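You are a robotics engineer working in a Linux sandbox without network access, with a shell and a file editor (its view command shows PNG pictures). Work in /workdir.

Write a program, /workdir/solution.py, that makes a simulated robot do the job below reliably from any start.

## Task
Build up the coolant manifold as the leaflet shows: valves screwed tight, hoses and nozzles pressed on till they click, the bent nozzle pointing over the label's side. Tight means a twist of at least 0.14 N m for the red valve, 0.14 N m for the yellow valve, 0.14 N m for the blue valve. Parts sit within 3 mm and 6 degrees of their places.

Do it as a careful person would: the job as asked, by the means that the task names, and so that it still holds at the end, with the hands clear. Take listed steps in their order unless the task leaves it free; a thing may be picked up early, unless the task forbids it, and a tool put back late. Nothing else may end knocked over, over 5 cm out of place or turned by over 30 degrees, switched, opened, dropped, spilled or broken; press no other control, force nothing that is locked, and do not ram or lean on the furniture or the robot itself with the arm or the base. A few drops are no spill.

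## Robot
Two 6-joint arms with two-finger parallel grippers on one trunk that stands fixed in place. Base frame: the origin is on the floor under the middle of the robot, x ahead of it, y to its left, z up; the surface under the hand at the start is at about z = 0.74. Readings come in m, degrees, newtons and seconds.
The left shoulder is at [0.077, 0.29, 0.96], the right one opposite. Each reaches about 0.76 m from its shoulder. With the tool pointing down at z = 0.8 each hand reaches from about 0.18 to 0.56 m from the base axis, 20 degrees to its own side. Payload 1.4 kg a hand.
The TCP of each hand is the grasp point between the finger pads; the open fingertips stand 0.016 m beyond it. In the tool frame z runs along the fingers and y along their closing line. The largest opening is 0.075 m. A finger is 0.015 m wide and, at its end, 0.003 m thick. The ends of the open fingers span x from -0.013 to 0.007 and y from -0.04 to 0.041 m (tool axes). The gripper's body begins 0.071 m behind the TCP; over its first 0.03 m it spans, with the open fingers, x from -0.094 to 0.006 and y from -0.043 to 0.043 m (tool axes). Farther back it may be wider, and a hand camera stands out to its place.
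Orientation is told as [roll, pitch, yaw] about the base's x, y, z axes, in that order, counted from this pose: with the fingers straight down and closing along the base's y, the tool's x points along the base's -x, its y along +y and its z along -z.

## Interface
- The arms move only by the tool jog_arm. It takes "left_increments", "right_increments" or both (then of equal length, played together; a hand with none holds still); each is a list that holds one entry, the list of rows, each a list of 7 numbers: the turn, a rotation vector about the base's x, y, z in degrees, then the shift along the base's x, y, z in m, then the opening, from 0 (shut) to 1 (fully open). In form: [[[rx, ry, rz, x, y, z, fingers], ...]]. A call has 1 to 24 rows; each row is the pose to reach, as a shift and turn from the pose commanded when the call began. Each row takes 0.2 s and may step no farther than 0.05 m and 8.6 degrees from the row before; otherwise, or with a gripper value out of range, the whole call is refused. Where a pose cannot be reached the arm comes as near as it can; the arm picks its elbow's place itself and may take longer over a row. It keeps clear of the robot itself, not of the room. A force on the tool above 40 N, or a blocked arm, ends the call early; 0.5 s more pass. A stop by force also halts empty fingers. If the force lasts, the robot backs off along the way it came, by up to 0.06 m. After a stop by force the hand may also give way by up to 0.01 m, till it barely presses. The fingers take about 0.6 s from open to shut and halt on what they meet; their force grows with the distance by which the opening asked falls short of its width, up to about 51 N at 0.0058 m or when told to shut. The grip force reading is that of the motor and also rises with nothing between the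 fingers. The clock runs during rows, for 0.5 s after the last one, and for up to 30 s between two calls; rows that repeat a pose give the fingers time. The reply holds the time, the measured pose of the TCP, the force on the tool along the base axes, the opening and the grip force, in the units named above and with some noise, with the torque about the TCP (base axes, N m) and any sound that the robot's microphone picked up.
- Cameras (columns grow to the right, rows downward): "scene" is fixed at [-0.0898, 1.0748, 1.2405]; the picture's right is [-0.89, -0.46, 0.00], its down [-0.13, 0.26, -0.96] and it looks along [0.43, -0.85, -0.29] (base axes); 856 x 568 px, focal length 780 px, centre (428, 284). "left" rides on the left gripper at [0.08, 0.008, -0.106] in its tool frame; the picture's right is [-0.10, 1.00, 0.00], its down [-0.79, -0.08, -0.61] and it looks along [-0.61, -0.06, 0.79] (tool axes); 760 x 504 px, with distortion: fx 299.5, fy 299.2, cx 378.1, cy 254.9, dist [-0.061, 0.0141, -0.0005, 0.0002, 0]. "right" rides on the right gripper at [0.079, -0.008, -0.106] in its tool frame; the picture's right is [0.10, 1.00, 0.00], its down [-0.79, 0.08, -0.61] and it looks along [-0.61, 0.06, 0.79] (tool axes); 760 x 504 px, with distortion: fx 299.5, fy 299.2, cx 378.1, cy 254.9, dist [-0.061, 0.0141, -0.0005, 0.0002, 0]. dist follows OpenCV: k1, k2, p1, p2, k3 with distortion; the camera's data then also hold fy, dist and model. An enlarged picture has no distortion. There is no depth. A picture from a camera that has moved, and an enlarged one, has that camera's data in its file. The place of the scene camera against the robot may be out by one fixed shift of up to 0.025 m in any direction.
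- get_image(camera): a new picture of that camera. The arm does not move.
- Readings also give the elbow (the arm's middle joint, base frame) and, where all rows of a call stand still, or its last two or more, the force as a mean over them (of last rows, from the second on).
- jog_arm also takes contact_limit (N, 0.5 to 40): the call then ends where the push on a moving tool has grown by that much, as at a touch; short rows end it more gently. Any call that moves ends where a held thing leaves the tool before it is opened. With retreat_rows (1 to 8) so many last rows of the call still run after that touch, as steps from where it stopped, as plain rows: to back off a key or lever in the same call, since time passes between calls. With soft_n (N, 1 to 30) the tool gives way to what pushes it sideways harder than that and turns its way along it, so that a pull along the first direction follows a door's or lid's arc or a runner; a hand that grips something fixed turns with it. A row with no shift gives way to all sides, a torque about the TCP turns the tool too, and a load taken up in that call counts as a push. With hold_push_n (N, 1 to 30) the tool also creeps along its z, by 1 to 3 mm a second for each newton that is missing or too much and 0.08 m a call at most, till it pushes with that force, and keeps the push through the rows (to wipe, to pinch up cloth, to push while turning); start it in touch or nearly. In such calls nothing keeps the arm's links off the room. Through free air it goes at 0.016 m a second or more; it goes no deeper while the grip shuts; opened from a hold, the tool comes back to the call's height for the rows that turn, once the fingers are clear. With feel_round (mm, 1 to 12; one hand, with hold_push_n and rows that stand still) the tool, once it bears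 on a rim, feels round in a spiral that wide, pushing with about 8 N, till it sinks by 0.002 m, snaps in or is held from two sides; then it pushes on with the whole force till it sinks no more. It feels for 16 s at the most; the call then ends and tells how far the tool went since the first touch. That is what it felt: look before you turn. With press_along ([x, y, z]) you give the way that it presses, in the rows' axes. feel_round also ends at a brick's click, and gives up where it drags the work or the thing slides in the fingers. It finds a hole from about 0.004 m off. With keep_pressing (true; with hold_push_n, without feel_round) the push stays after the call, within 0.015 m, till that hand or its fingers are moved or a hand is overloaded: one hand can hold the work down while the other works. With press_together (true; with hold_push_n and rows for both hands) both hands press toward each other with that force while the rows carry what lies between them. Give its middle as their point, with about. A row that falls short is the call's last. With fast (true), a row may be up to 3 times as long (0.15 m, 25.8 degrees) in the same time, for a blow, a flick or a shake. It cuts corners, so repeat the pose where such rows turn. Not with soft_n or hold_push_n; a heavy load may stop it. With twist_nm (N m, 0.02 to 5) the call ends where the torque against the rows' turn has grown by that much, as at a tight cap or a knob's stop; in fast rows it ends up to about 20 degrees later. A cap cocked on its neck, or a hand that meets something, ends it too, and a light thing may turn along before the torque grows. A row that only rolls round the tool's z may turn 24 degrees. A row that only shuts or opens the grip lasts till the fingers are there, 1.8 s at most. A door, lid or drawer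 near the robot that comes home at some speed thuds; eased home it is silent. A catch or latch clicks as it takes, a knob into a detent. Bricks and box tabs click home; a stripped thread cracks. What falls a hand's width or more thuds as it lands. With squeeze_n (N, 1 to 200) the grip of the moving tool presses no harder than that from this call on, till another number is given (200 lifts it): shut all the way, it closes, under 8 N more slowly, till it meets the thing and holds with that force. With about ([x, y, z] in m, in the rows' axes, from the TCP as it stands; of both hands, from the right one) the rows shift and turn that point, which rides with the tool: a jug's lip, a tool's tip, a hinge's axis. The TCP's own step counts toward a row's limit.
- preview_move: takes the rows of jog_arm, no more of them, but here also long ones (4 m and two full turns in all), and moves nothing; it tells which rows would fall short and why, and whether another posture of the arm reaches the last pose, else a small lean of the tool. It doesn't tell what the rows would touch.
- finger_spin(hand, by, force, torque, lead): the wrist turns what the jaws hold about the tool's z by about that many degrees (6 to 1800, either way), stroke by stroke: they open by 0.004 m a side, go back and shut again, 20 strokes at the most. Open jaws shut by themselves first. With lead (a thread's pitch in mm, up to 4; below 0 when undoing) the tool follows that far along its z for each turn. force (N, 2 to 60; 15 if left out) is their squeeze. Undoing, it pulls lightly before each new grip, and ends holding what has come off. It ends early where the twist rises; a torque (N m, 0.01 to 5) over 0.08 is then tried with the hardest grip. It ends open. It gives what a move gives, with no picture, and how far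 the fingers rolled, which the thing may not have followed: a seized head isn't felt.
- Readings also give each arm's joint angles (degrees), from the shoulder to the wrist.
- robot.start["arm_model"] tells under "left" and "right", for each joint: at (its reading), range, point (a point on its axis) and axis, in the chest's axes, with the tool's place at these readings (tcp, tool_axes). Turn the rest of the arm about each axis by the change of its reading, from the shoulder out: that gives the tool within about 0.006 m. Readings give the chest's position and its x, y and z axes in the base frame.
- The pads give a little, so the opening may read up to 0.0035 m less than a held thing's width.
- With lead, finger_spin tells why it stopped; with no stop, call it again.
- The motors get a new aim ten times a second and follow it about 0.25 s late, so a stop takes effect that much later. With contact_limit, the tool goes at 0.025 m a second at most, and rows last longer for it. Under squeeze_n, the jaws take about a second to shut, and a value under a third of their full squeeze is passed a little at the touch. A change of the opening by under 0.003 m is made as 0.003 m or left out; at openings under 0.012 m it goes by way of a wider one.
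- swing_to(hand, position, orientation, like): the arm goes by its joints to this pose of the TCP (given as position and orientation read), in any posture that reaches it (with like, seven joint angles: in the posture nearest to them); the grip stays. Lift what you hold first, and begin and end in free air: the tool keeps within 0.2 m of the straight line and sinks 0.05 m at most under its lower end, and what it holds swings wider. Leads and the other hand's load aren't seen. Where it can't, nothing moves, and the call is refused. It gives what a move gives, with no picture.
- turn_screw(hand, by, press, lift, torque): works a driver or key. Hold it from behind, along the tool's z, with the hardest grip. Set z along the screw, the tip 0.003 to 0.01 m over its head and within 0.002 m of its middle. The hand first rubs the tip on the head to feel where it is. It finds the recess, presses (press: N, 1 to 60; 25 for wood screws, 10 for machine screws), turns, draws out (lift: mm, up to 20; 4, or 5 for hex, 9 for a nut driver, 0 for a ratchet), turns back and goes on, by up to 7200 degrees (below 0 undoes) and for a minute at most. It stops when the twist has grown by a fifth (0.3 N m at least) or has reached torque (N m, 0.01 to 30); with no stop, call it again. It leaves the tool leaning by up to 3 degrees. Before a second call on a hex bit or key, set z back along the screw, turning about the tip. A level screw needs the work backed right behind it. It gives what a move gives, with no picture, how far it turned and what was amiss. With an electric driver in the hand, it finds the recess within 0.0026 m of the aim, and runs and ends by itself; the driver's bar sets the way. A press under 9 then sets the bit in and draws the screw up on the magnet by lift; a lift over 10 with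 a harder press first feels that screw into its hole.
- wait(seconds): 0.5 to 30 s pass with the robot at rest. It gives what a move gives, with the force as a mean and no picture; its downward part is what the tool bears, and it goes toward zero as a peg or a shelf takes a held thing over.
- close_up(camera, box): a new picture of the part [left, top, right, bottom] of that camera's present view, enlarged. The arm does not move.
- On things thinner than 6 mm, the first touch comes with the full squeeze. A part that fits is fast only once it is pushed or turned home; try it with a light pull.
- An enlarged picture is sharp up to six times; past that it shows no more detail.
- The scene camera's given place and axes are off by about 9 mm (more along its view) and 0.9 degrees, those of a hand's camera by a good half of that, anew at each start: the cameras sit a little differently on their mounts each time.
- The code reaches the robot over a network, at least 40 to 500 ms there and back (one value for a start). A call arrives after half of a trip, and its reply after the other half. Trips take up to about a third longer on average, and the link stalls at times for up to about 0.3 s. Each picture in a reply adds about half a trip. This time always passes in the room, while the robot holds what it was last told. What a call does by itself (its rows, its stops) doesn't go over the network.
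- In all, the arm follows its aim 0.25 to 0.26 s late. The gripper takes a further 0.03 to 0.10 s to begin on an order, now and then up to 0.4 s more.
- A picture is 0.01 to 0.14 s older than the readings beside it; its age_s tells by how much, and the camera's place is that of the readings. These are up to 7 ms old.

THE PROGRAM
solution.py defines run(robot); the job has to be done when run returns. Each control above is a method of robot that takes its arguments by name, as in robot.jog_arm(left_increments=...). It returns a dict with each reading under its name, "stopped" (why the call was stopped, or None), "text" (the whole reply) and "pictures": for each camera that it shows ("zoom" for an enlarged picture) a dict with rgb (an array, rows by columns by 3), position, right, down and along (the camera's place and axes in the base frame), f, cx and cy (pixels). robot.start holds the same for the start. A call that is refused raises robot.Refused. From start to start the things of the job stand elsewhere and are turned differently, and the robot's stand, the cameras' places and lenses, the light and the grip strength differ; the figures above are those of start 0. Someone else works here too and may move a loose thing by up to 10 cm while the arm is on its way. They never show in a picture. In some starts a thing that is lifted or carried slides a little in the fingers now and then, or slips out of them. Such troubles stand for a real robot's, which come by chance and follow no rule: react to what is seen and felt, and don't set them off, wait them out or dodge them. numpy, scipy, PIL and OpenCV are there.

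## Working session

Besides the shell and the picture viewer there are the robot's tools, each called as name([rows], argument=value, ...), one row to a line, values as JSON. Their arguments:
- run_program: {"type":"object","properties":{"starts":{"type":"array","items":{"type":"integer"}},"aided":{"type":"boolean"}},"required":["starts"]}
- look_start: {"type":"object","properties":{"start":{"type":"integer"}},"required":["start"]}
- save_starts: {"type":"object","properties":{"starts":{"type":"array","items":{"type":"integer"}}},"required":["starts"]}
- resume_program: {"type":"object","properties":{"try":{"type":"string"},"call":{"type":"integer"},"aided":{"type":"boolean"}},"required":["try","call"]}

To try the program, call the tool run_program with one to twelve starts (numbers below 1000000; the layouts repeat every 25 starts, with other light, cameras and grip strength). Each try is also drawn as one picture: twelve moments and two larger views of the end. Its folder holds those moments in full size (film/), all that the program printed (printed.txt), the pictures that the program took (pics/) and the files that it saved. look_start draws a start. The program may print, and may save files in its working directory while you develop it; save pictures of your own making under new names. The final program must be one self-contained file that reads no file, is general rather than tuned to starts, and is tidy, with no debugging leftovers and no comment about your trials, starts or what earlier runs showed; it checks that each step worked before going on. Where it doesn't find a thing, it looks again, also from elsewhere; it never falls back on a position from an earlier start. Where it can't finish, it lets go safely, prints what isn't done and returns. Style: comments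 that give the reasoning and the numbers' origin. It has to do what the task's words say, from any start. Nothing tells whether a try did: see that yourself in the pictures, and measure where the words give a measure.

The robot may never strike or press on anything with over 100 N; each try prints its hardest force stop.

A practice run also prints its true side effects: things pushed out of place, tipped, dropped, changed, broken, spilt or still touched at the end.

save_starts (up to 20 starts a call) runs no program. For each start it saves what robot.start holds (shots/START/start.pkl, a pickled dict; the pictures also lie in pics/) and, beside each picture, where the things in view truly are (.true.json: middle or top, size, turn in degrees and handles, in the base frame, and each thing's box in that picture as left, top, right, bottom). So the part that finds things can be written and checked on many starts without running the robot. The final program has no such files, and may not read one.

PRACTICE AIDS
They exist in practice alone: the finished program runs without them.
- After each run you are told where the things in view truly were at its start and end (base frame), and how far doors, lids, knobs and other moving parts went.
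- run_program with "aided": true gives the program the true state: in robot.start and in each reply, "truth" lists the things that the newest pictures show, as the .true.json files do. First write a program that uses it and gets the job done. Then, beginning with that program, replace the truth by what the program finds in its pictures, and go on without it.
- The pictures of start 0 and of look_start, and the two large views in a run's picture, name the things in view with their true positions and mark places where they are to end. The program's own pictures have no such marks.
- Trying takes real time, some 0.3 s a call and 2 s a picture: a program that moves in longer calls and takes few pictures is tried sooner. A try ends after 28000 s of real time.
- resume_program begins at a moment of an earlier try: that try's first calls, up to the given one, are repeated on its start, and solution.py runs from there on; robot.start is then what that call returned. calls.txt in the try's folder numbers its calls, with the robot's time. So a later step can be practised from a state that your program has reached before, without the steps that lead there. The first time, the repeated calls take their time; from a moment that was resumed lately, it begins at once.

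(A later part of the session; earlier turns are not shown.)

```bash
cd /workdir/dev; cat plan.py job.py hands.py dbg.py
```

```text
from world import *
#BEGIN
PAD = -0.003
TIP_CORNERS = np.array([[x, side, 0.016] for x in (-0.011, 0.006) for side in (-1, 1)])
HOLDS = {'valve': (36, 17), 'hose': (20.5, 36.5, 8, 52.5, 68.5), 'nozzle': (8.5,)}


THREAD, SOCKET = 0.009, 0.0115
COLUMNS = [list(column) for column in zip(VALVES, HOSES, NOZZLES)]


def column_of(kind):
    return next(column for column in COLUMNS if kind in column)


def grid(*ranges):
    return [axis.ravel().astype(float) for axis in np.meshgrid(*ranges, indexing='ij')]


def about_z(degrees):
    return pose(rot(np.multiply.outer(degrees, UP)))


def width_of(kind, height):
    return 0.0278 if kind.family == "valve" and height < 0.024 else 0.022


def balls_of(kind, H):
    """A part at H in the tool frame, as balls along its axis."""
    z = np.linspace(0.009, kind.length - 0.007, 6)
    radius = np.interp(z / kind.length, [0, 0.6, 1], [0.014 if kind.family == 'valve' else 0.011, 0.012, 0.016 if kind.name == 'fan nozzle' else 0.008])
    return np.c_[apply(H, np.outer(z, UP)), radius]


def padded(balls, extra=0.006):
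    """The body of the hand and the camera get a wider berth than the fingers, whose place is better known."""
    return balls + np.outer(ramp(-balls[:, 2], 0.0, 0.09) * extra, [0, 0, 0, 1])


class Grasps:
    """Ways to take a part at pose T: the fingers close across its axis, which crosses the middle of their pads."""

    def __init__(self, kind, T):
        down = -T[2, :3]
        foot = apply(T, kind.points)[:, 2].min()
        floor = self.floor = TABLE if foot > TABLE + 0.005 else 0.3 * TABLE + 0.7 * foot
        heights = [h / 1000 for h in HOLDS[kind.family] if h < kind.length * 1000 - 15]
        if abs(down[2]) < 0.7:
            tilt, flip, lean, height = grid(np.arange(-24, 25, 6), (0, 1), np.arange(45, 156, 5), heights)
            heading, lean = np.degrees(np.arctan2(down[1], down[0])) + tilt + 180 * flip, lean * (1 - 2 * flip)
        else:
            heading, lean, height = grid(np.arange(0, 360, 10), np.arange(-20, 71, 5), heights)
        R = rot(np.outer(heading, UP)) @ rot(np.outer(lean, [0, -1, 0])) @ DOWN
        width = np.array([width_of(kind, h) for h in height])
        corners = TIP_CORNERS * np.c_[np.ones_like(width), width / 2 + 0.008, np.ones_like(width)][:, None] - [PAD, 0, 0]
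        up = R.swapaxes(1, 2) @ T[2, :3]
        lowest = T[2, 3] + height * T[2, 2] + np.einsum('nij,nj->ni', corners, up).min(1) - floor
        depth = np.maximum(0.004, (0.0012 - lowest) / np.maximum(-up[:, 2], 0.05))
        G = pose(R, np.outer(height, UP) - np.einsum('nij,nj->ni', R, np.c_[np.full_like(depth, PAD), 0 * depth, depth]))
        keep = depth < 0.0135
        if not kind.round:
            keep &= ~self.pinches(kind, G)
        self.kind, self.T = kind, T
        self.G, self.lean, self.height, self.depth, self.width = G[keep], lean[keep], height[keep], depth[keep], width[keep]

    @staticmethod
    def pinches(kind, G):
        """Whether a finger would meet the blade or the spout before it meets the socket."""
        points = ([[x, s * y, z] for x in (-3, 3) for s in (-1, 1) for y, z in ((11.5, 32), (13.5, 36), (16, 40), (15.6, 43))]
                  if kind.colour == 'yellow' else [[-x, y, z] for x in (12, 17, 21.7) for y in (-4, 4) for z in (26, 33)])
        P = apply(inv(G), np.array(points) / 1000) * 1000
        covered = (P[..., 2] < 17) & (P[..., 0] < 7) & (P[..., 0] > -12 - (16 - P[..., 2]) * 83 / 87)
        return (covered & (np.abs(P[..., 1]) > 11)).any(1)

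    def rate(self, world, arm):
        """A cost for each grasp by this arm (infinite where it won't do), and the gap to come in with."""
        tool = self.T @ self.G
        q, margin = arm.ik(np.stack([tool, shifted(tool, 0.045 * UP)]))
        margin = margin.min(0)
        cost, gap = np.full(len(tool), np.inf), self.width + 0.014
        for width in set(self.width):
            pick = np.nonzero((self.width == width) & (margin > 2))[0]
            for play, penalty in ((0.014, 0.0), (0.008, 4.0)):
                balls = padded(hand_balls(width + play))
                room = np.minimum(world.clearance(tool[pick], balls, [self.kind], floor=False),
                                  world.clearance(shifted(tool[pick], 0.02 * UP), balls, [self.kind], floor=False))
                low = (apply(tool[pick], balls[:, :3])[..., 2] - balls[:, 3] - self.floor).min(-1)
                value = np.where((room > 0.0005) & (low > -0.001), penalty + 15 * ramp(room, 0.007, 0.0) ** 2, np.inf)
                better = value < cost[pick]
                cost[pick[better]], gap[pick[better]] = value[better], width + play
        cost += 12 * ramp(margin, 14, 2) ** 2 + 0.012 * np.degrees(np.arcsin(tool[:, 2, 1] * (abs(self.T[2, 2]) < 0.7))) ** 2
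        return cost + 6 * ramp(self.depth, 0.009, 0.0135) ** 2, gap


def seat_of(kind, world):
    """Where the part belongs, in the manifold's frame."""
    column = column_of(kind)
    below = column[:column.index(kind)]
    if not below:
        return pose(p=PORTS[kind.colour] - THREAD * UP)
    return world.built[below[-1]] @ pose(p=(below[-1].length - SOCKET) * UP)


def fitting(world, arm, kind, G, seat):
    """The cost of the best way for this arm to bring a part held by G (several) onto its seat, and the part's turn then."""
    turns = np.arange(0, 360, 10.0) if kind.round else np.array([0.0, 180.0] if kind.colour == 'yellow' else [0.0])
    tool = (seat @ about_z(turns))[None] @ G[:, None]
    q, margin = arm.ik(np.stack([tool, shifted(tool, 0.04 * UP)]))
    margin = margin.min(0)
    lever = np.linalg.norm((fk(arm.hand, q[0])[2] - seat[:3, 3])[..., :2], axis=-1)
    cost = np.where(margin > 3, 12 * ramp(margin, 18, 3) ** 2 + 60 * lever + 0.02 * np.abs(q[0, ..., 5]), np.inf)
    ok = np.isfinite(cost)
    room = world.clearance(tool[ok], padded(hand_balls(0.036)), [kind] + column_of(kind))
    cost[ok] += np.where(room > 0.002, 15 * ramp(room, 0.015, 0.002) ** 2, np.inf)
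    return cost.min(1), turns[cost.argmin(1)]


def turning(world, arm, kind, T):
    """The grasp from above on a standing valve that allows the longest stroke: its lean and the headings at its ends."""
    leans, headings = np.arange(10, 56, 5.0), np.arange(-170, 171, 5.0)
    lean, heading = grid(leans, headings)
    tool = T @ about_z(heading) @ grasp(lean, 0.040, 0.005)
    q, margin = arm.ik(tool)
    ok = (margin > 8) & (np.abs(q[:, 4]) < 60)
    ok[ok] = world.clearance(tool[ok], padded(hand_balls(0.038)), [kind]) > 0.004
    best = (0, 0, 0, 0)
    for lean, row in zip(leans, ok.reshape(len(leans), -1)):
        edges = np.flatnonzero(np.diff(np.r_[0, row, 0])).reshape(-1, 2)
        for first, last in edges:
            best = max(best, (headings[last - 1] - headings[first] - 0.8 * lean, lean, headings[last - 1], headings[first]))
    return best


def grasp(lean, height, depth):
    """The tool's pose in a part's frame when the axis, at this height, lies this deep between the pads."""
    R = rot(np.multiply.outer(lean, [0, -1.0, 0])) @ DOWN
    return pose(R, height * UP - R @ [PAD, 0, depth])
from plan import *
from scipy.optimize import linear_sum_assignment
#BEGIN
from scipy.optimize import linear_sum_assignment
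RING_POINTS = np.vstack([points for points, _ in RINGS])


class Trouble(Exception):
    """A step did not work; the part is looked for again and the step begun anew."""


class Job:
    def __init__(self, robot):
        self.latest = dict(robot.start)
        self.arms = [Arm(robot, hand, self.latest) for hand in SIDE]
        self.calibration = Calibration(self.arms)
        self.world = World(self.calibration)
        self.held = {}

    # ---------------------------------------------------------------- moving
    def balls(self, arm):
        balls = padded(hand_balls(arm.gap))
        return np.vstack([balls] + [balls_of(kind, H) for kind, H in self.held.items()])

    def park(self, arm):
        home = PARK * [SIDE[arm.hand], 1, 1, 1, 1, 1]
        if np.abs(arm.q - home).max() > 12:
            arm.follow(self.world.route(arm, home, self.balls(arm)) if self.calibration.place is not None else [home])

    def travel(self, arm, q, hold=2):
        for other in self.arms:
            if other is not arm:
                self.park(other)
        for _ in range(3):
            reply = arm.follow(self.world.route(arm, q, self.balls(arm)), hold=hold)
            if not reply['stopped']:
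                return
            note('travel stopped', reply['stopped'])
        raise Trouble('the arm was stopped on its way: %s' % reply['stopped'])

    # ---------------------------------------------------------------- looking round
    def calibrate(self, arm):
        """Five enlarged pictures of the rings, from postures as unlike each other as can be."""
        rng, n = np.random.default_rng(0), 4000
        R = (rot(np.outer(rng.uniform(-80, 80, n), UP)) @ rot(np.outer(rng.uniform(-35, 35, n), [1, 0, 0]))
             @ rot(np.outer(rng.uniform(-10, 60, n), [0, -1, 0])) @ DOWN)
        camera = self.world.manifold[:3, 3] + 0.035 * UP - (R @ unit([-0.25, 0, 1])) * rng.uniform(0.24, 0.34, (n, 1))
        T = pose(R, camera - R @ arm.mount[:3, 3])
        q, margin = arm.ik(T)
        q = q[(margin > 12) & (q[:, 2] > 45) & (T[:, 2, 3] > 0.93) & (camera[:, 2] > 0.92) & (T[:, 0, 3] > 0.27)]
        used = [sighting[0] for sighting in self.calibration.sightings[arm]] + [arm.q]
        for _ in range(5):
            used.append(q[np.linalg.norm(q[:, None] - np.array(used), axis=2).min(1).argmax()])
        for q in sorted(used[-5:], key=lambda q: q[5]):
            arm.follow([q], hold=3)
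            view = arm.look(apply(self.world.manifold, RING_POINTS), 0.03 if len(self.calibration.sightings[arm]) < 3 else 0.015)
            rings = find_rings(view)
            if rings:
                self.calibration.add(view, *rings)

    def survey(self):
        views = []
        for arm in self.arms[::-1]:
            arm.anchor(PARK * [SIDE[arm.hand], 1, 1, 1, 1, 1])
        for arm in self.arms:
            self.park(self.arms[arm is self.arms[0]])
            side, own = SIDE[arm.hand], []
            for p, heading, lean in SURVEY:
                arm.follow([ik(arm.hand, tool_pose(np.multiply(p, [1, side, 1]), heading * side, lean))[0]], hold=3)
                own.append(arm.look())
                rings = find_rings(own[-1])
                if rings:
                    self.calibration.add(own[-1], *rings)
            arm.tips = find_tips(own)
            if self.calibration.place is None:
                raise Trouble('the manifold was not found')
            self.calibrate(arm)
            views += own
        self.take_stock(views)

    def fixed_mask(self, view, pixels=2):
        return grown(silhouette(view, self.world.fixed_body(), inv(view.camera) @ self.world.manifold), pixels)

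    def take_stock(self, views):
        """Group the sightings by place, give each kind of part the place that fits it best, and map all else."""
        kinds = [kind for kind in KINDS if kind not in self.world.built]
        places = []
        for view in views:
            for seen in find_parts(view, kinds, view.hidden | self.fixed_mask(view)):
                if seen.cover > 0.4 and seen.edges > 0.4:
                    near = [place for place in places if place[0].kind.colour == seen.kind.colour
                            and np.linalg.norm((place[0].middle - seen.middle)[:2]) < 0.03]
                    near[0].append(seen) if near else places.append([seen])
        worth = np.array([[sum(seen.worth * (1 if seen.kind is kind else 0.3 * (seen.kind.colour == kind.colour)) for seen in place)
                           for place in places] for kind in kinds]).reshape(len(kinds), -1)
        self.world.loose = {}
        for i, j in zip(*linear_sum_assignment(-np.sqrt(worth))):
            if worth[i, j] > 0:
                best = max(places[j], key=lambda seen: seen.worth * (1 + 3 * (seen.kind is kinds[i])))
                self.world.loose[kinds[i]] = best.pose @ pose(p=best.kind.middle - kinds[i].middle)
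        for view in views:
            known = self.fixed_mask(view, 0)
            for kind, T in self.world.loose.items():
                known |= silhouette(view, kind.body, inv(view.camera) @ T)
            self.world.clutter.add(view, grown(known, 3) | grown(view.hidden, 3))
from job import *
#BEGIN
class Hands(Job):
    def sight(self, arm, kind, T, border=0.012):
        """Measure a loose part in an enlarged picture of where it should be."""
        view = arm.look(apply(T, kind.points), border)
        hidden = view.hidden | self.fixed_mask(view)
        seen = refine(kind, view, inv(view.camera) @ T, hidden, degrees=6, metres=0.004, deep=0.003, first=5)
        show('sight', view, [(kind.body, seen.X)], hidden)
        note('sight', kind.name, seen.good, np.round([seen.cover, seen.edges, seen.visible], 2), np.round(1000 * (seen.middle - apply(T, kind.middle)), 1))
        return seen

    def pick(self, arm, kind, choose):
        """Take the part by the grasp that choose(T) gives for it; returns its pose in the tool's frame."""
        T = self.world.loose[kind]
        G, gap, width = choose(T)
        arm.opening = min(1.0, (gap + 0.02) / 0.075)
        over = shifted(T @ G, 0.045 * UP)
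        self.travel(arm, arm.ik(over)[0], hold=3)
        for attempt in range(3):
            seen = self.sight(arm, kind, T)
            if not seen.good:
                raise Trouble('the %s is not where it was' % kind.name)
            T = self.world.loose[kind] = seen.pose
            G, gap, width = choose(T, arm.tool)
            over = shifted(T @ G, 0.03 * UP)
            off = departure(arm.tool, shifted(T @ G, 0.045 * UP))
            if np.linalg.norm(off[3:]) < 0.018 and np.linalg.norm(off[:3]) < 0.2:
                break
            arm.line(shifted(T @ G, 0.045 * UP), hold=3)
        arm.opening = gap / 0.075
        for height, tolerance, tries in ((0.02, 0.003, 2), (0.007, 0.003, 1), (0.0, 0.0013, 2)):
            arm.settle(shifted(T @ G, height * UP), tolerance=tolerance, tries=tries)
            note('down', np.round(1000 * arm.miss(shifted(T @ G, height * UP)), 1), self.latest['stopped'], arm.force)
        H = inv(arm.tool) @ T
        arm.grip(0.0, rows=3)
        note('shut', arm.gap, width, self.latest[arm.hand + '_gripper_force'], arm.force)
        self.held = {kind: H}
        del self.world.loose[kind]
        arm.line(shifted(arm.tool, 0.06 * UP), step=0.012, hold=2)
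        note('lifted', arm.gap, self.latest['stopped'])
        return self.feel(arm, kind, arm.look(apply(arm.tool @ H, kind.points), 0.008))

    def feel(self, arm, kind, view, degrees=5, metres=0.003):
        """Measure how the part sits in the fingers. They hold its axis in the plane midway between them."""
        H = self.held[kind]
        axis = unit(H[:3, 2] * [1, 0, 1])
        H = pose(Rotation.align_vectors([axis], [H[:3, 2]])[0].as_matrix() @ H[:3, :3], H[:3, 3] * [1, 0, 1])
        across = H[1, :3]
        free = np.eye(3) - np.outer(across, across)
        prior = np.zeros((6, 6))
        prior[:3, :3] = np.radians(degrees) ** 2 * np.outer(across, across) + np.radians(1.0) ** 2 * free
        prior[2, 2] = np.radians(0.01 if kind.round else 6) ** 2
        prior[3:, 3:] = metres ** 2 * free + 0.0007 ** 2 * np.outer(across, across)
        X = inv(arm.mount) @ H
        per_mm = view.f[0] / apply(X, kind.middle)[2] / 1000
        reaches = [max(3, round(mm * per_mm)) for mm in (4, 3, 2, 1.2, 0.7, 0.4, 0)]
        hidden = self.behind_fingers(view, kind, H)
        X, covariance, share = fit([(view, hidden)], kind.body, X, prior, reaches)
        show('held', view, [(kind.body, X)], hidden)
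        note('held', kind.name, round(share, 2), np.round(1000 * departure(H, arm.mount @ X), 1), np.round(1000 * np.sqrt(np.diag(covariance)), 1))
        self.held[kind] = arm.mount @ X
        return share

    @staticmethod
    def behind_fingers(view, kind, H):
        return silhouette(view, gripper(view.gap, 0.5), inv(view.arm.mount))

    def aim(self, arm, kind, seat):
        """One enlarged picture of the held part and of what it goes onto; returns the manifold's pose as this arm sees it."""
        M = self.world.manifold
        target = apply(M @ seat, lathe([(-25, 16), (10, 16)], 8))
        view = arm.look(np.vstack([target, apply(arm.tool @ self.held[kind], kind.points)]), 0.008)
        self.feel(arm, kind, view, 3, 0.002)
        hidden = grown(view.hidden | silhouette(view, kind.body, inv(arm.mount) @ self.held[kind]), 3)
        centre = pose(p=seat[:3, 3])
        X = inv(view.camera) @ M @ centre
        per_mm = view.f[0] / X[2, 3] / 1000
        body = placed([piece for piece in self.world.fixed_body() if piece[1]], inv(centre))
        X1, covariance, share = fit([(view, hidden)], body, Patch(view, X[:3, 3], hidden).match(body, X, 8)[1], spread(0.8, 0.003),
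                                    [max(3, round(mm * per_mm)) for mm in (3, 2, 1.2, 0.7, 0.4, 0)], X)
        show('aim', view, [(body, X1)], hidden)
        note('aim', round(share, 2), np.round(1000 * departure(X, X1), 1), np.round(1000 * np.sqrt(np.diag(covariance)), 1))
        return view.camera @ X1 @ inv(centre)

    def plan_direct(self, kind, arms, T, near=None):
        grasps, seat, best = Grasps(kind, T), self.world.manifold @ seat_of(kind, self.world), None
        for arm in arms:
            cost, gap = grasps.rate(self.world, arm)
            cost[np.abs(grasps.height - HOLDS[kind.family][0] / 1000) > 1e-6] = np.inf
            cost += 0.2 * np.abs(grasps.lean) + 25 * (grasps.lean < 0)
            if near is not None:
                cost += 0.15 * np.linalg.norm(rotvec((T @ grasps.G)[:, :3, :3] @ near[:3, :3].T), axis=1)
            order = [i for i in np.argsort(cost)[:30] if np.isfinite(cost[i])]
            if order:
                total = cost[order] + fitting(self.world, arm, kind, grasps.G[order], seat)[0]
                i = order[total.argmin()]
                if best is None or total.min() < best[0]:
                    best = total.min(), arm, grasps.G[i], gap[i], grasps.width[i], grasps.lean[i]
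        return best

    def gauge(self, arm, kind, guess):
        """Measure a part that stands on the manifold; returns its pose in the manifold's frame and the manifold's own."""
        M = self.world.manifold
        view = arm.look(np.vstack([apply(M @ guess, kind.points), apply(M @ guess, lathe([(-15, 16)], 8))]), 0.008)
        centre = pose(p=guess[:3, 3])
        X = inv(view.camera) @ M @ centre
        per_mm = view.f[0] / X[2, 3] / 1000
        reaches = [max(3, round(mm * per_mm)) for mm in (3, 2, 1.2, 0.7, 0.4, 0)]
        Xp, _, share = fit([(view, view.hidden)], kind.body, inv(view.camera) @ M @ guess, spread([2, 2, 0.01 if kind.round else 10], 0.003), reaches[:1] + reaches)
        hidden = grown(view.hidden | silhouette(view, kind.body, Xp), 3)
        body = placed([piece for piece in self.world.fixed_body() if piece[1]], inv(centre))
        X1, covariance, share2 = fit([(view, hidden)], body, X, spread(0.8, 0.003), reaches)
        show('gauge', view, [(body, X1), (kind.body, Xp)], view.hidden)
        T = centre @ inv(X1) @ Xp
        note('gauge', np.round([share, share2], 2), np.round(1000 * departure(guess, T), 1))
        return T, view.camera @ X1 @ inv(centre)
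#BEGIN
import os, sys, io, traceback
np.set_printoptions(precision=2, suppress=True, linewidth=200)
OUT = open('out.txt', 'w'); STATE = dict(n=0, t=0.0, pics=0)
def note(*a):
    print('[%d %.0fs]' % (STATE['n'], STATE['t']), *a, file=OUT); OUT.flush()
def show(tag, view, items, hidden=None):
    img = view.rgb.astype('u1').copy()
    if hidden is not None:
        img[cv2.morphologyEx(hidden, cv2.MORPH_GRADIENT, np.ones((2, 2), 'u1')) > 0] = (255, 255, 255)
    for body, X in items: overlay(view, body, X, hidden, img)
    cv2.putText(img, '%d %s' % (STATE['n'], tag), (8, 24), 0, 0.8, (255, 255, 0), 2)
    cv2.imwrite('v%03d_%s.jpg' % (STATE['n'], tag), img[..., ::-1])
    pickle.dump(dict(hand=view.arm.hand, gap=view.gap, way=view.way, read=view.read, jpg=cv2.imencode('.jpg', view.rgb.astype('u1'), [cv2.IMWRITE_JPEG_QUALITY, 97])[1], f=view.f, centre=view.centre, dist=view.dist,
                     items=[X for _, X in items], errors=view.arm.errors), open('d%03d_%s.pkl' % (STATE['n'], tag), 'wb'))
class Rec:
    def __init__(s, robot): s.robot, s.start, s.Refused = robot, robot.start, robot.Refused; s.log = open('replies.txt', 'w')
    def __getattr__(s, name):
        f = getattr(s.robot, name)
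        def g(**k):
            r = f(**k)
            if name != 'preview_move': STATE['n'] += 1
            STATE['t'] = r.get('time', STATE['t'])
            print('###', STATE['n'], name, {a: b for a, b in k.items() if 'increments' not in a}, '\n', r.get('text'), file=s.log); s.log.flush()
            return r
        return g
class P(pickle.Pickler):
    def persistent_id(s, o):
        if isinstance(o, Kind): return ('kind', KINDS.index(o))
        if isinstance(o, Rec): return ('robot', 0)
        if isinstance(o, np.ndarray) and o.ndim == 3 and o.size > 500000 and o.shape[2] != 4: return ('none', 0)
def checkpoint(job, name, **extra):
    with open('ck_%s.pkl' % name, 'wb') as f:
        P(f).dump(dict(state=dict(STATE), job=job.__dict__, **extra))
    note('checkpoint', name)
def restore(cls, robot, path):
    class U(pickle.Unpickler):
        def persistent_load(s, i): return KINDS[i[1]] if i[0] == 'kind' else robot if i[0] == 'robot' else None
        def find_class(s, m, n): return globals()[n] if n in globals() and not m.startswith(('numpy', 'builtins')) else super().find_class(m, n)
    d = U(open(path, 'rb')).load(); STATE.update(d.pop('state'))
    job = cls.__new__(cls); job.__dict__.update(d.pop('job'))
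    job.world.clutter.distances = None; job.world.clutter.grid = Clutter().grid
    return job, d
import types
_m = types.ModuleType('devsol'); sys.modules['devsol'] = _m
for _n, _c in list(globals().items()):
    if isinstance(_c, type) and _c.__module__ == __name__: _c.__module__ = 'devsol'; setattr(_m, _n, _c)
def run(robot):
    try: go(Rec(robot))
    except Exception: note(traceback.format_exc())
```

```bash
cd /workdir/dev; cat x11.py x12.py x14.py off.py lay.py /tmp/t1.py mock.py
```

```text
CK='/workdir/runs/023_start2/ck_survey.pkl'
def truth(robot,arm,name):
    r=robot.close_up(camera=arm.hand,box=[200,100,560,400])
    t=r.get('truth'); 
    if isinstance(t,dict): t=t.get('things',t)
    for x in t or []:
        if x['name'].split()[0]==name.split()[0] and x['name'].split()[-1]==name.split()[-1]: return x['yaw'],x['centre'],x['tilt']
def extra(r):
    return {k:r[k] for k in r if not k.startswith(('left','right','chest','time','text','pictures','truth')) and r[k]}

def twist(arm,p):
    return (np.array(arm.latest[arm.hand+'_torque'])+np.cross(arm.tool[:3,3]-p,arm.force))[2]
def put(J,kind,low):
    p=J.plan_direct(kind,J.arms,J.world.loose[kind]); note(kind.name,p and (p[0],p[1].hand,p[5])); arm=p[1]
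    J.pick(arm,kind,lambda T,near=None: J.plan_direct(kind,[arm],T,near)[2:5])
    seat=seat_of(kind,J.world)
    c,turn=fitting(J.world,arm,kind,inv(J.held[kind])[None],J.world.manifold@seat); note('fitting',c,turn)
    seat=seat@about_z(turn[0])
    J.travel(arm,arm.ik(shifted(J.world.manifold@seat@inv(J.held[kind]),0.04*UP))[0],hold=1)
    M=J.world.manifold
    for h in (0.024,0.016):
        H=J.held[kind]; T=shifted(M@seat@inv(H),h*UP)
        arm.settle(T,H[:3,3],tolerance=0.003 if h>0.02 else 0.001); note('settled',1000*arm.miss(T,H[:3,3]))
        M=J.aim(arm,kind,seat)
    H=J.held[kind]
    for h in np.arange(0.013,low-0.0001,-0.003):
        T=shifted(M@seat@inv(H),h*UP); arm.settle(T,H[:3,3],tolerance=0.0008,tries=3 if h>0.012 else 1)
        note(round(h*1000),'part in seat frame',1000*departure(M@seat,arm.tool@H),arm.force,J.latest['stopped'],extra(J.latest))
    return arm,M,seat
def screw(J,arm,kind,M):
    tool=arm.tool; arm.grip(0.038,rows=2); J.held={}
    base=seat_of(kind,J.world); h=0.005
    V=M@shifted(base,h*UP); _,lean,a,b=turning(J.world,arm,kind,V); note('turning',lean,a,b)
    G=grasp(lean,0.040,0.005); now=np.degrees(np.arctan2(*(-(inv(V)@arm.tool)[1::-1,0])))
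    at=lambda hd,dz=0: shifted(V@about_z(np.asarray(hd,float))@G,np.multiply.outer(dz,UP))
    cur=np.clip(now,b,a); arm.line(at(cur)); free=[]
    for n in range(25):
        arm.follow(arm.ik(at(np.linspace(cur,a,int(abs(cur-a)/7.5)+2)))[0],hold=2)
        if n%4==0:
            T,M=J.gauge(arm,kind,shifted(base,h*UP)); h=T[2,3]-base[2,3]; note('HEIGHT',round(h*1000,2))
        V=M@shifted(base,h*UP)
        arm.settle(at(a),tolerance=0.002,tries=1)
        arm.grip(0.0,rows=2,squeeze_n=30)
        hd=np.linspace(a,b,int((a-b)/7.5)+2)[1:]
        r=arm.follow(arm.ik(at(hd,-0.0015-(a-hd)/360*0.0015))[0],hold=1)
        t=twist(arm,V[:3,3]); note('  ',n,round(t,2),arm.gap,arm.force,r['stopped']); h=max(0,h-(a-b)/360*0.0015)
        cur=b; arm.grip(0.038,rows=1)
        if n>2 and t>np.median(free)+0.2: break
        free.append(t)
    T,M=J.gauge(arm,kind,base); note('HEIGHT',1000*(T[2,3]-base[2,3]))
    J.world.built[kind]=base
    arm.opening=0.04/0.075; arm.line(shifted(arm.tool,0.06*UP),squeeze_n=200)
def go(robot):
    J,d=restore(Hands,robot,CK); kind=VALVES[1]
    arm,M,seat=put(J,kind,0.001); screw(J,arm,kind,M)
    checkpoint(J,'screwed')
    kind=HOSES[1]
    arm,M,seat=put(J,kind,-0.002)
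    checkpoint(J,'in',kind=kind,hand=arm.hand,M=M,seat=seat)
    H=J.held[kind]; T=M@seat@inv(H); q0=arm.ik(T)[0]
    axes,places,_=jacobian(q0); p=T[:3,:3]@H[:3,3]
    per=-(np.cross(axes,p-places)@UP)/STIFFNESS
    note('deg per N',per, 'tcp mm per N', 1000*(fk(arm.hand,q0+per)[0]-fk(arm.hand,q0)[0])[:3,3])
    off=arm.q-arm.read
    mid,band=arm.friction(q0)
    cmd=lambda F: q0-off+mid+np.sign(per*F)*band*np.minimum(1,np.abs(per)/0.1)+per*F
    def rep(tag,r): note(tag,'part',1000*departure(M@seat,arm.tool@H),arm.force,arm.gap,r['stopped'],extra(r),truth(robot,arm,kind.name))
    for F in (2,4,6,8,10,12,14,16,18,20):
        r=arm.play([cmd(F)],hold=2,step=0.03); rep('push %d'%F,r)
        if r['stopped']: break
    arm.play([cmd(0.5)],step=0.03)
    rep('pull',arm.play([cmd(-4.5)],hold=3,step=0.015))
    rep('down',arm.play([cmd(1)],hold=2,step=0.01))
CK='/workdir/runs/034_start2/ck_screwed.pkl'
def truth(robot,arm,name):
    r=robot.close_up(camera=arm.hand,box=[200,100,560,400])
    t=r.get('truth'); 
    if isinstance(t,dict): t=t.get('things',t)
    for x in t or []:
        if x['name'].split()[0]==name.split()[0] and x['name'].split()[-1]==name.split()[-1]: return x['yaw'],x['centre'],x['tilt']
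def extra(r):
    return {k:r[k] for k in r if not k.startswith(('left','right','chest','time','text','pictures','truth')) and r[k]}

def twist(arm,p):
    return (np.array(arm.latest[arm.hand+'_torque'])+np.cross(arm.tool[:3,3]-p,arm.force))[2]
def put(J,kind,low):
    p=J.plan_direct(kind,J.arms,J.world.loose[kind]); note(kind.name,p and (p[0],p[1].hand,p[5])); arm=p[1]
    J.pick(arm,kind,lambda T,near=None: J.plan_direct(kind,[arm],T,near)[2:5])
    seat=seat_of(kind,J.world)
    c,turn=fitting(J.world,arm,kind,inv(J.held[kind])[None],J.world.manifold@seat); note('fitting',c,turn)
    seat=seat@about_z(turn[0])
    J.travel(arm,arm.ik(shifted(J.world.manifold@seat@inv(J.held[kind]),0.04*UP))[0],hold=1)
    M=J.world.manifold
    for h in (0.024,0.016):
        H=J.held[kind]; T=shifted(M@seat@inv(H),h*UP)
        arm.settle(T,H[:3,3],tolerance=0.003 if h>0.02 else 0.001); note('settled',1000*arm.miss(T,H[:3,3]))
        M=J.aim(arm,kind,seat)
    H=J.held[kind]
    for h in np.arange(0.013,low-0.0001,-0.003):
        T=shifted(M@seat@inv(H),h*UP); arm.settle(T,H[:3,3],tolerance=0.0008,tries=3 if h>0.012 else 1)
        note(round(h*1000),'part in seat frame',1000*departure(M@seat,arm.tool@H),arm.force,J.latest['stopped'])
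    return arm,M,seat
def screw(J,arm,kind,M):
    tool=arm.tool; arm.grip(0.038,rows=2); J.held={}
    base=seat_of(kind,J.world); h=0.005
    V=M@shifted(base,h*UP); _,lean,a,b=turning(J.world,arm,kind,V); note('turning',lean,a,b)
    G=grasp(lean,0.040,0.005); now=np.degrees(np.arctan2(*(-(inv(V)@arm.tool)[1::-1,0])))
    at=lambda hd,dz=0: shifted(V@about_z(np.asarray(hd,float))@G,np.multiply.outer(dz,UP))
    cur=np.clip(now,b,a); arm.line(at(cur)); free=[]
    for n in range(25):
        arm.follow(arm.ik(at(np.linspace(cur,a,int(abs(cur-a)/7.5)+2)))[0],hold=2)
        if n%4==0:
            T,M=J.gauge(arm,kind,shifted(base,h*UP)); h=T[2,3]-base[2,3]; note('HEIGHT',round(h*1000,2))
        V=M@shifted(base,h*UP)
        arm.settle(at(a),tolerance=0.002,tries=1)
        arm.grip(0.0,rows=2,squeeze_n=30)
        hd=np.linspace(a,b,int((a-b)/7.5)+2)[1:]
        r=arm.follow(arm.ik(at(hd,-0.0015-(a-hd)/360*0.0015))[0],hold=1)
        t=twist(arm,V[:3,3]); note('  ',n,round(t,2),arm.gap,arm.force,r['stopped']); h=max(0,h-(a-b)/360*0.0015)
        cur=b; arm.grip(0.038,rows=1)
        if n>2 and t>np.median(free)+0.2: break
        free.append(t)
    T,M=J.gauge(arm,kind,base); note('HEIGHT',1000*(T[2,3]-base[2,3]))
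    J.world.built[kind]=base
    arm.opening=0.04/0.075; arm.line(shifted(arm.tool,0.06*UP),squeeze_n=200)

def go(robot):
    J,d=restore(Hands,robot,CK); kind=VALVES[1]; arm=J.arms[0]
    base=seat_of(kind,J.world); V=J.world.manifold@base; lean,a,b=50,40,-100; G=grasp(lean,0.040,0.005)
    at=lambda hd,dz=0: shifted(V@about_z(np.asarray(hd,float))@G,np.multiply.outer(dz,UP))
    arm.line(at(b)); 
    for n in range(2):
        arm.follow(arm.ik(at(np.linspace(b,a,20)))[0],hold=2)
        T,M=J.gauge(arm,kind,base); V=M@base
        arm.settle(at(a),tolerance=0.002,tries=1); arm.grip(0.0,rows=2,squeeze_n=30); note(truth(robot,arm,kind.name))
        for hd in np.linspace(a,b,20)[1:19].reshape(3,-1):
            arm.follow(arm.ik(at(hd,0*hd-0.001))[0],hold=1); note(twist(arm,V[:3,3]),truth(robot,arm,kind.name))
        arm.grip(0.038,rows=1)
    arm.line(shifted(arm.tool,0.06*UP),squeeze_n=200)
    checkpoint(J,'screwed')
    kind=HOSES[1]
    arm,M,seat=put(J,kind,-0.002)
    checkpoint(J,'in',kind=kind,hand=arm.hand,M=M,seat=seat)
    H=J.held[kind]; T=M@seat@inv(H); q0=arm.ik(T)[0]
    axes,places,_=jacobian(q0); p=T[:3,:3]@H[:3,3]
    per=-(np.cross(axes,p-places)@UP)/STIFFNESS
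    off=arm.q-arm.read
    mid,band=arm.friction(q0)
    cmd=lambda F: q0-off+mid+np.sign(per*F)*band*np.minimum(1,np.abs(per)/0.1)+per*F
    def rep(tag,r): note(tag,'part',1000*departure(M@seat,arm.tool@H),arm.force,round(1000*np.linalg.norm((fk(arm.hand,arm.command)[0]-fk(arm.hand,arm.read)[0])[:3,3])),r['stopped'],extra(r),truth(robot,arm,kind.name))
    for F in (4,8,12,14):
        r=arm.play([cmd(F)],hold=2,step=0.03); rep('push %d'%F,r)
        if r['stopped']: break
    arm.play([cmd(0.5)],step=0.03)
    P=M@seat
    lean,heading=grid(np.arange(0,60,5),np.arange(-170,171,10))
    G=about_z(heading)@grasp(lean,0.0365,0.005); tool=P@G
    q,margin=arm.ik(np.stack([tool,shifted(tool,0.04*UP)])); margin=margin.min(0)
    axes,places,_=jacobian(q[0]); p=P[:3,3]-tool[:,:3,3]
    Jv=np.cross(axes,p[:,None]-places)@UP; pers=-Jv/STIFFNESS
    cost=np.where(margin>5,(Jv**2/STIFFNESS).sum(1),9); i=cost.argmin(); note(lean[i],heading[i],pers[i],q[0,i],margin[i])
    arm.grip(0.04,rows=2); J.held={}
    arm.line(shifted(arm.tool,0.07*UP))
    J.world.built[kind]=seat
    J.travel(arm,q[1,i])
    T,M=J.gauge(arm,kind,seat); note(1000*departure(seat,T))
    T=M@seat@G[i]
    for h in (0.02,0.008,0): arm.settle(shifted(T,h*UP),tolerance=0.0012,tries=2)
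    arm.grip(0,rows=3); H=inv(arm.tool)@M@seat; q0=arm.q; per=pers[i]
    checkpoint(J,'top',kind=kind,hand=arm.hand,M=M,seat=seat,H=H,per=per)
    off=arm.q-arm.read
    mid,band=arm.friction(q0)
    for F in (10,16,18,20,22):
        r=arm.play([cmd(F)],hold=2,step=0.03); rep('push %d'%F,r)
        if r['stopped']: break
    for F in (26,30):
        rep('hold %d'%F,arm.call('jog_arm',**{arm.hand+'_increments':[[[0,0,0,0,0,0,0.0]]*10]},hold_push_n=F,press_along=[0,0,-1],keep_pressing=True))
    rep('wait',arm.call('wait',seconds=1))
LOG=[]
_look=Arm.look
def look(self,points=None,border=0.01):
    v=_look(self,points,border)
    LOG.append(('wide' if points is None else 'zoom',dict(hand=v.arm.hand,gap=v.gap,way=v.way,read=v.read,jpg=cv2.imencode('.jpg',v.rgb.astype('u1'),[cv2.IMWRITE_JPEG_QUALITY,97])[1],f=v.f,centre=v.centre,dist=v.dist)))
    return v
Arm.look=look
def go(robot):
    J=Hands(robot); J.take_stock=lambda views:None
    try: J.survey()
    finally: pickle.dump(dict(start=robot.start,log=LOG),open('log.pkl','wb'))
    note(J.calibration.place,[a.errors for a in J.arms],[len(s) for s in J.calibration.sightings.values()])
import sys,glob,os; sys.path.insert(0,'/workdir/dev')
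from calib import *
from mont import mont
from lay import truth
np.set_printoptions(precision=1,suppress=True,linewidth=200)
class FakeRobot: pass
def view_of(arms,d):
    a=[a for a in arms if a.hand==d['hand']][0]; v=View.__new__(View)
    Picture.__init__(v,dict(rgb=cv2.imdecode(d['jpg'],1),f=d['f'][0],fy=d['f'][1],cx=d['centre'][0]+.5,cy=d['centre'][1]+.5,dist=d['dist']),a.cast)
    v.arm,v.gap,v.way,v.read=a,d['gap'],d['way'],d['read']; return v
def load(folder):
    L=pickle.load(open(folder+'/log.pkl','rb')); R=FakeRobot(); R.start=L['start']
    arms=[Arm(R,h,dict(R.start)) for h in SIDE]
    return arms,[(t,view_of(arms,d)) for t,d in L['log']]
def survey_dir(s): return sorted(glob.glob(f'/workdir/runs/02[0-9]_start{s}')+glob.glob(f'/workdir/runs/019_start{s}'))[0]
def calibrated(s,tips=True):
    arms,V=load(survey_dir(s)); cal=Calibration(arms); bad=[]
    for a in arms:
        if tips: a.tips=find_tips([v for t,v in V if t=='wide' and v.arm is a])
    for t,v in V:
        f=find_rings(v)
        if f: cal.add(v,*f)
        elif t=='zoom': bad.append(v)
    return arms,cal,V,bad
import json,pickle,glob,numpy as np
def truth(s):
    T={}
    for c in ['scene','left','right']:
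        for t in json.load(open(f'/workdir/shots/{s}/pics/000_{c}.true.json'))['things']:
            T.setdefault(t['name'],t)
    return T
if __name__=='__main__':
    names=set()
    for s in range(40): names|=set(truth(s))
    print(names)
    import matplotlib
exec(open('/workdir/dev/off.py').read())
from job import *
import job
job.note=print
NAMES={k:(k.name.replace(' hose',' jointed hose')) for k in KINDS}
def make(s):
    arms,cal,V,bad=calibrated(s); J=Job.__new__(Job); J.arms=arms; J.calibration=cal; J.world=World(cal); J.held={}
    J.take_stock([v for t,v in V if t=='wide']); return J
if __name__=='__main__':
  for s in map(int,sys.argv[1:]):
    J=make(s); tr=truth(s); print('layout',s,J.calibration.place)
    for k in KINDS:
        if k not in J.world.loose: print('  MISSING',k.name); continue
        T=J.world.loose[k]; c=apply(T,k.middle); t=tr.get(NAMES[k]); e=(c-t['centre'])*1000 if t else None
        t0=time.time(); g=Grasps(k,T); out=[]
        for a in J.arms:
            cost,gap=g.rate(J.world,a); ok=np.isfinite(cost)
            out.append((int(ok.sum()),round(float(cost.min()),1) if len(cost) else None, (g.lean[ok&(g.lean>0)].min(initial=999), g.lean[ok&(g.lean<0)].max(initial=-999))))
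        print('  %-13s'%k.name,e,'tilt %.0f'%np.degrees(np.arccos(T[2,2])),len(g.G),str(out).replace('np.float64',''),'%.1fs'%(time.time()-t0))
import sys,pickle,copy,runpy,os,numpy as np
sys.path.insert(0,'/workdir/dev')
from kin import *
class Mock:
    class Refused(Exception): pass
    def __init__(s,n):
        s.start=pickle.load(open(f'/workdir/shots/{n}/start.pkl','rb')); s.r={k:v for k,v in s.start.items() if k!='pictures'}
        s.start['truth']=__import__('lay').truth(n); s.start['truth']=list(s.start['truth'].values())
    def jog_arm(s,**kw):
        r=dict(s.r)
        for h in SIDE:
            if h+'_increments' in kw:
                rows=np.array(kw[h+'_increments'][0]); assert len(rows)<=24
                prev=np.zeros(7)
                for x in rows:
                    assert np.linalg.norm(x[3:6]-prev[3:6])<=0.05 and np.linalg.norm(rotvec(rot(x[:3])@rot(prev[:3]).T))<=8.6; prev=x
                T=read_pose(r,h); R=rot(x[:3])@T[:3,:3]
                r[h+'_position']=list(T[:3,3]+x[3:6]); r[h+'_orientation']=list(Rotation.from_matrix(R@DOWN).as_euler('xyz',degrees=True)); r[h+'_finger_gap']=x[6]*0.075
        s.r=r; return r
    def wait(s,**kw): return s.r
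    def get_image(s,camera): return {'pictures':{camera:dict(s.start['pictures'][camera])}}
    def close_up(s,camera,box): return {'pictures':{'zoom':dict(s.start['pictures'][camera])}}
if __name__=='__main__':
    os.makedirs('/tmp/mock',exist_ok=True); os.chdir('/tmp/mock')
    runpy.run_path('/workdir/solution.py')['run'](Mock(int(sys.argv[1]))); print('mock ok')
```

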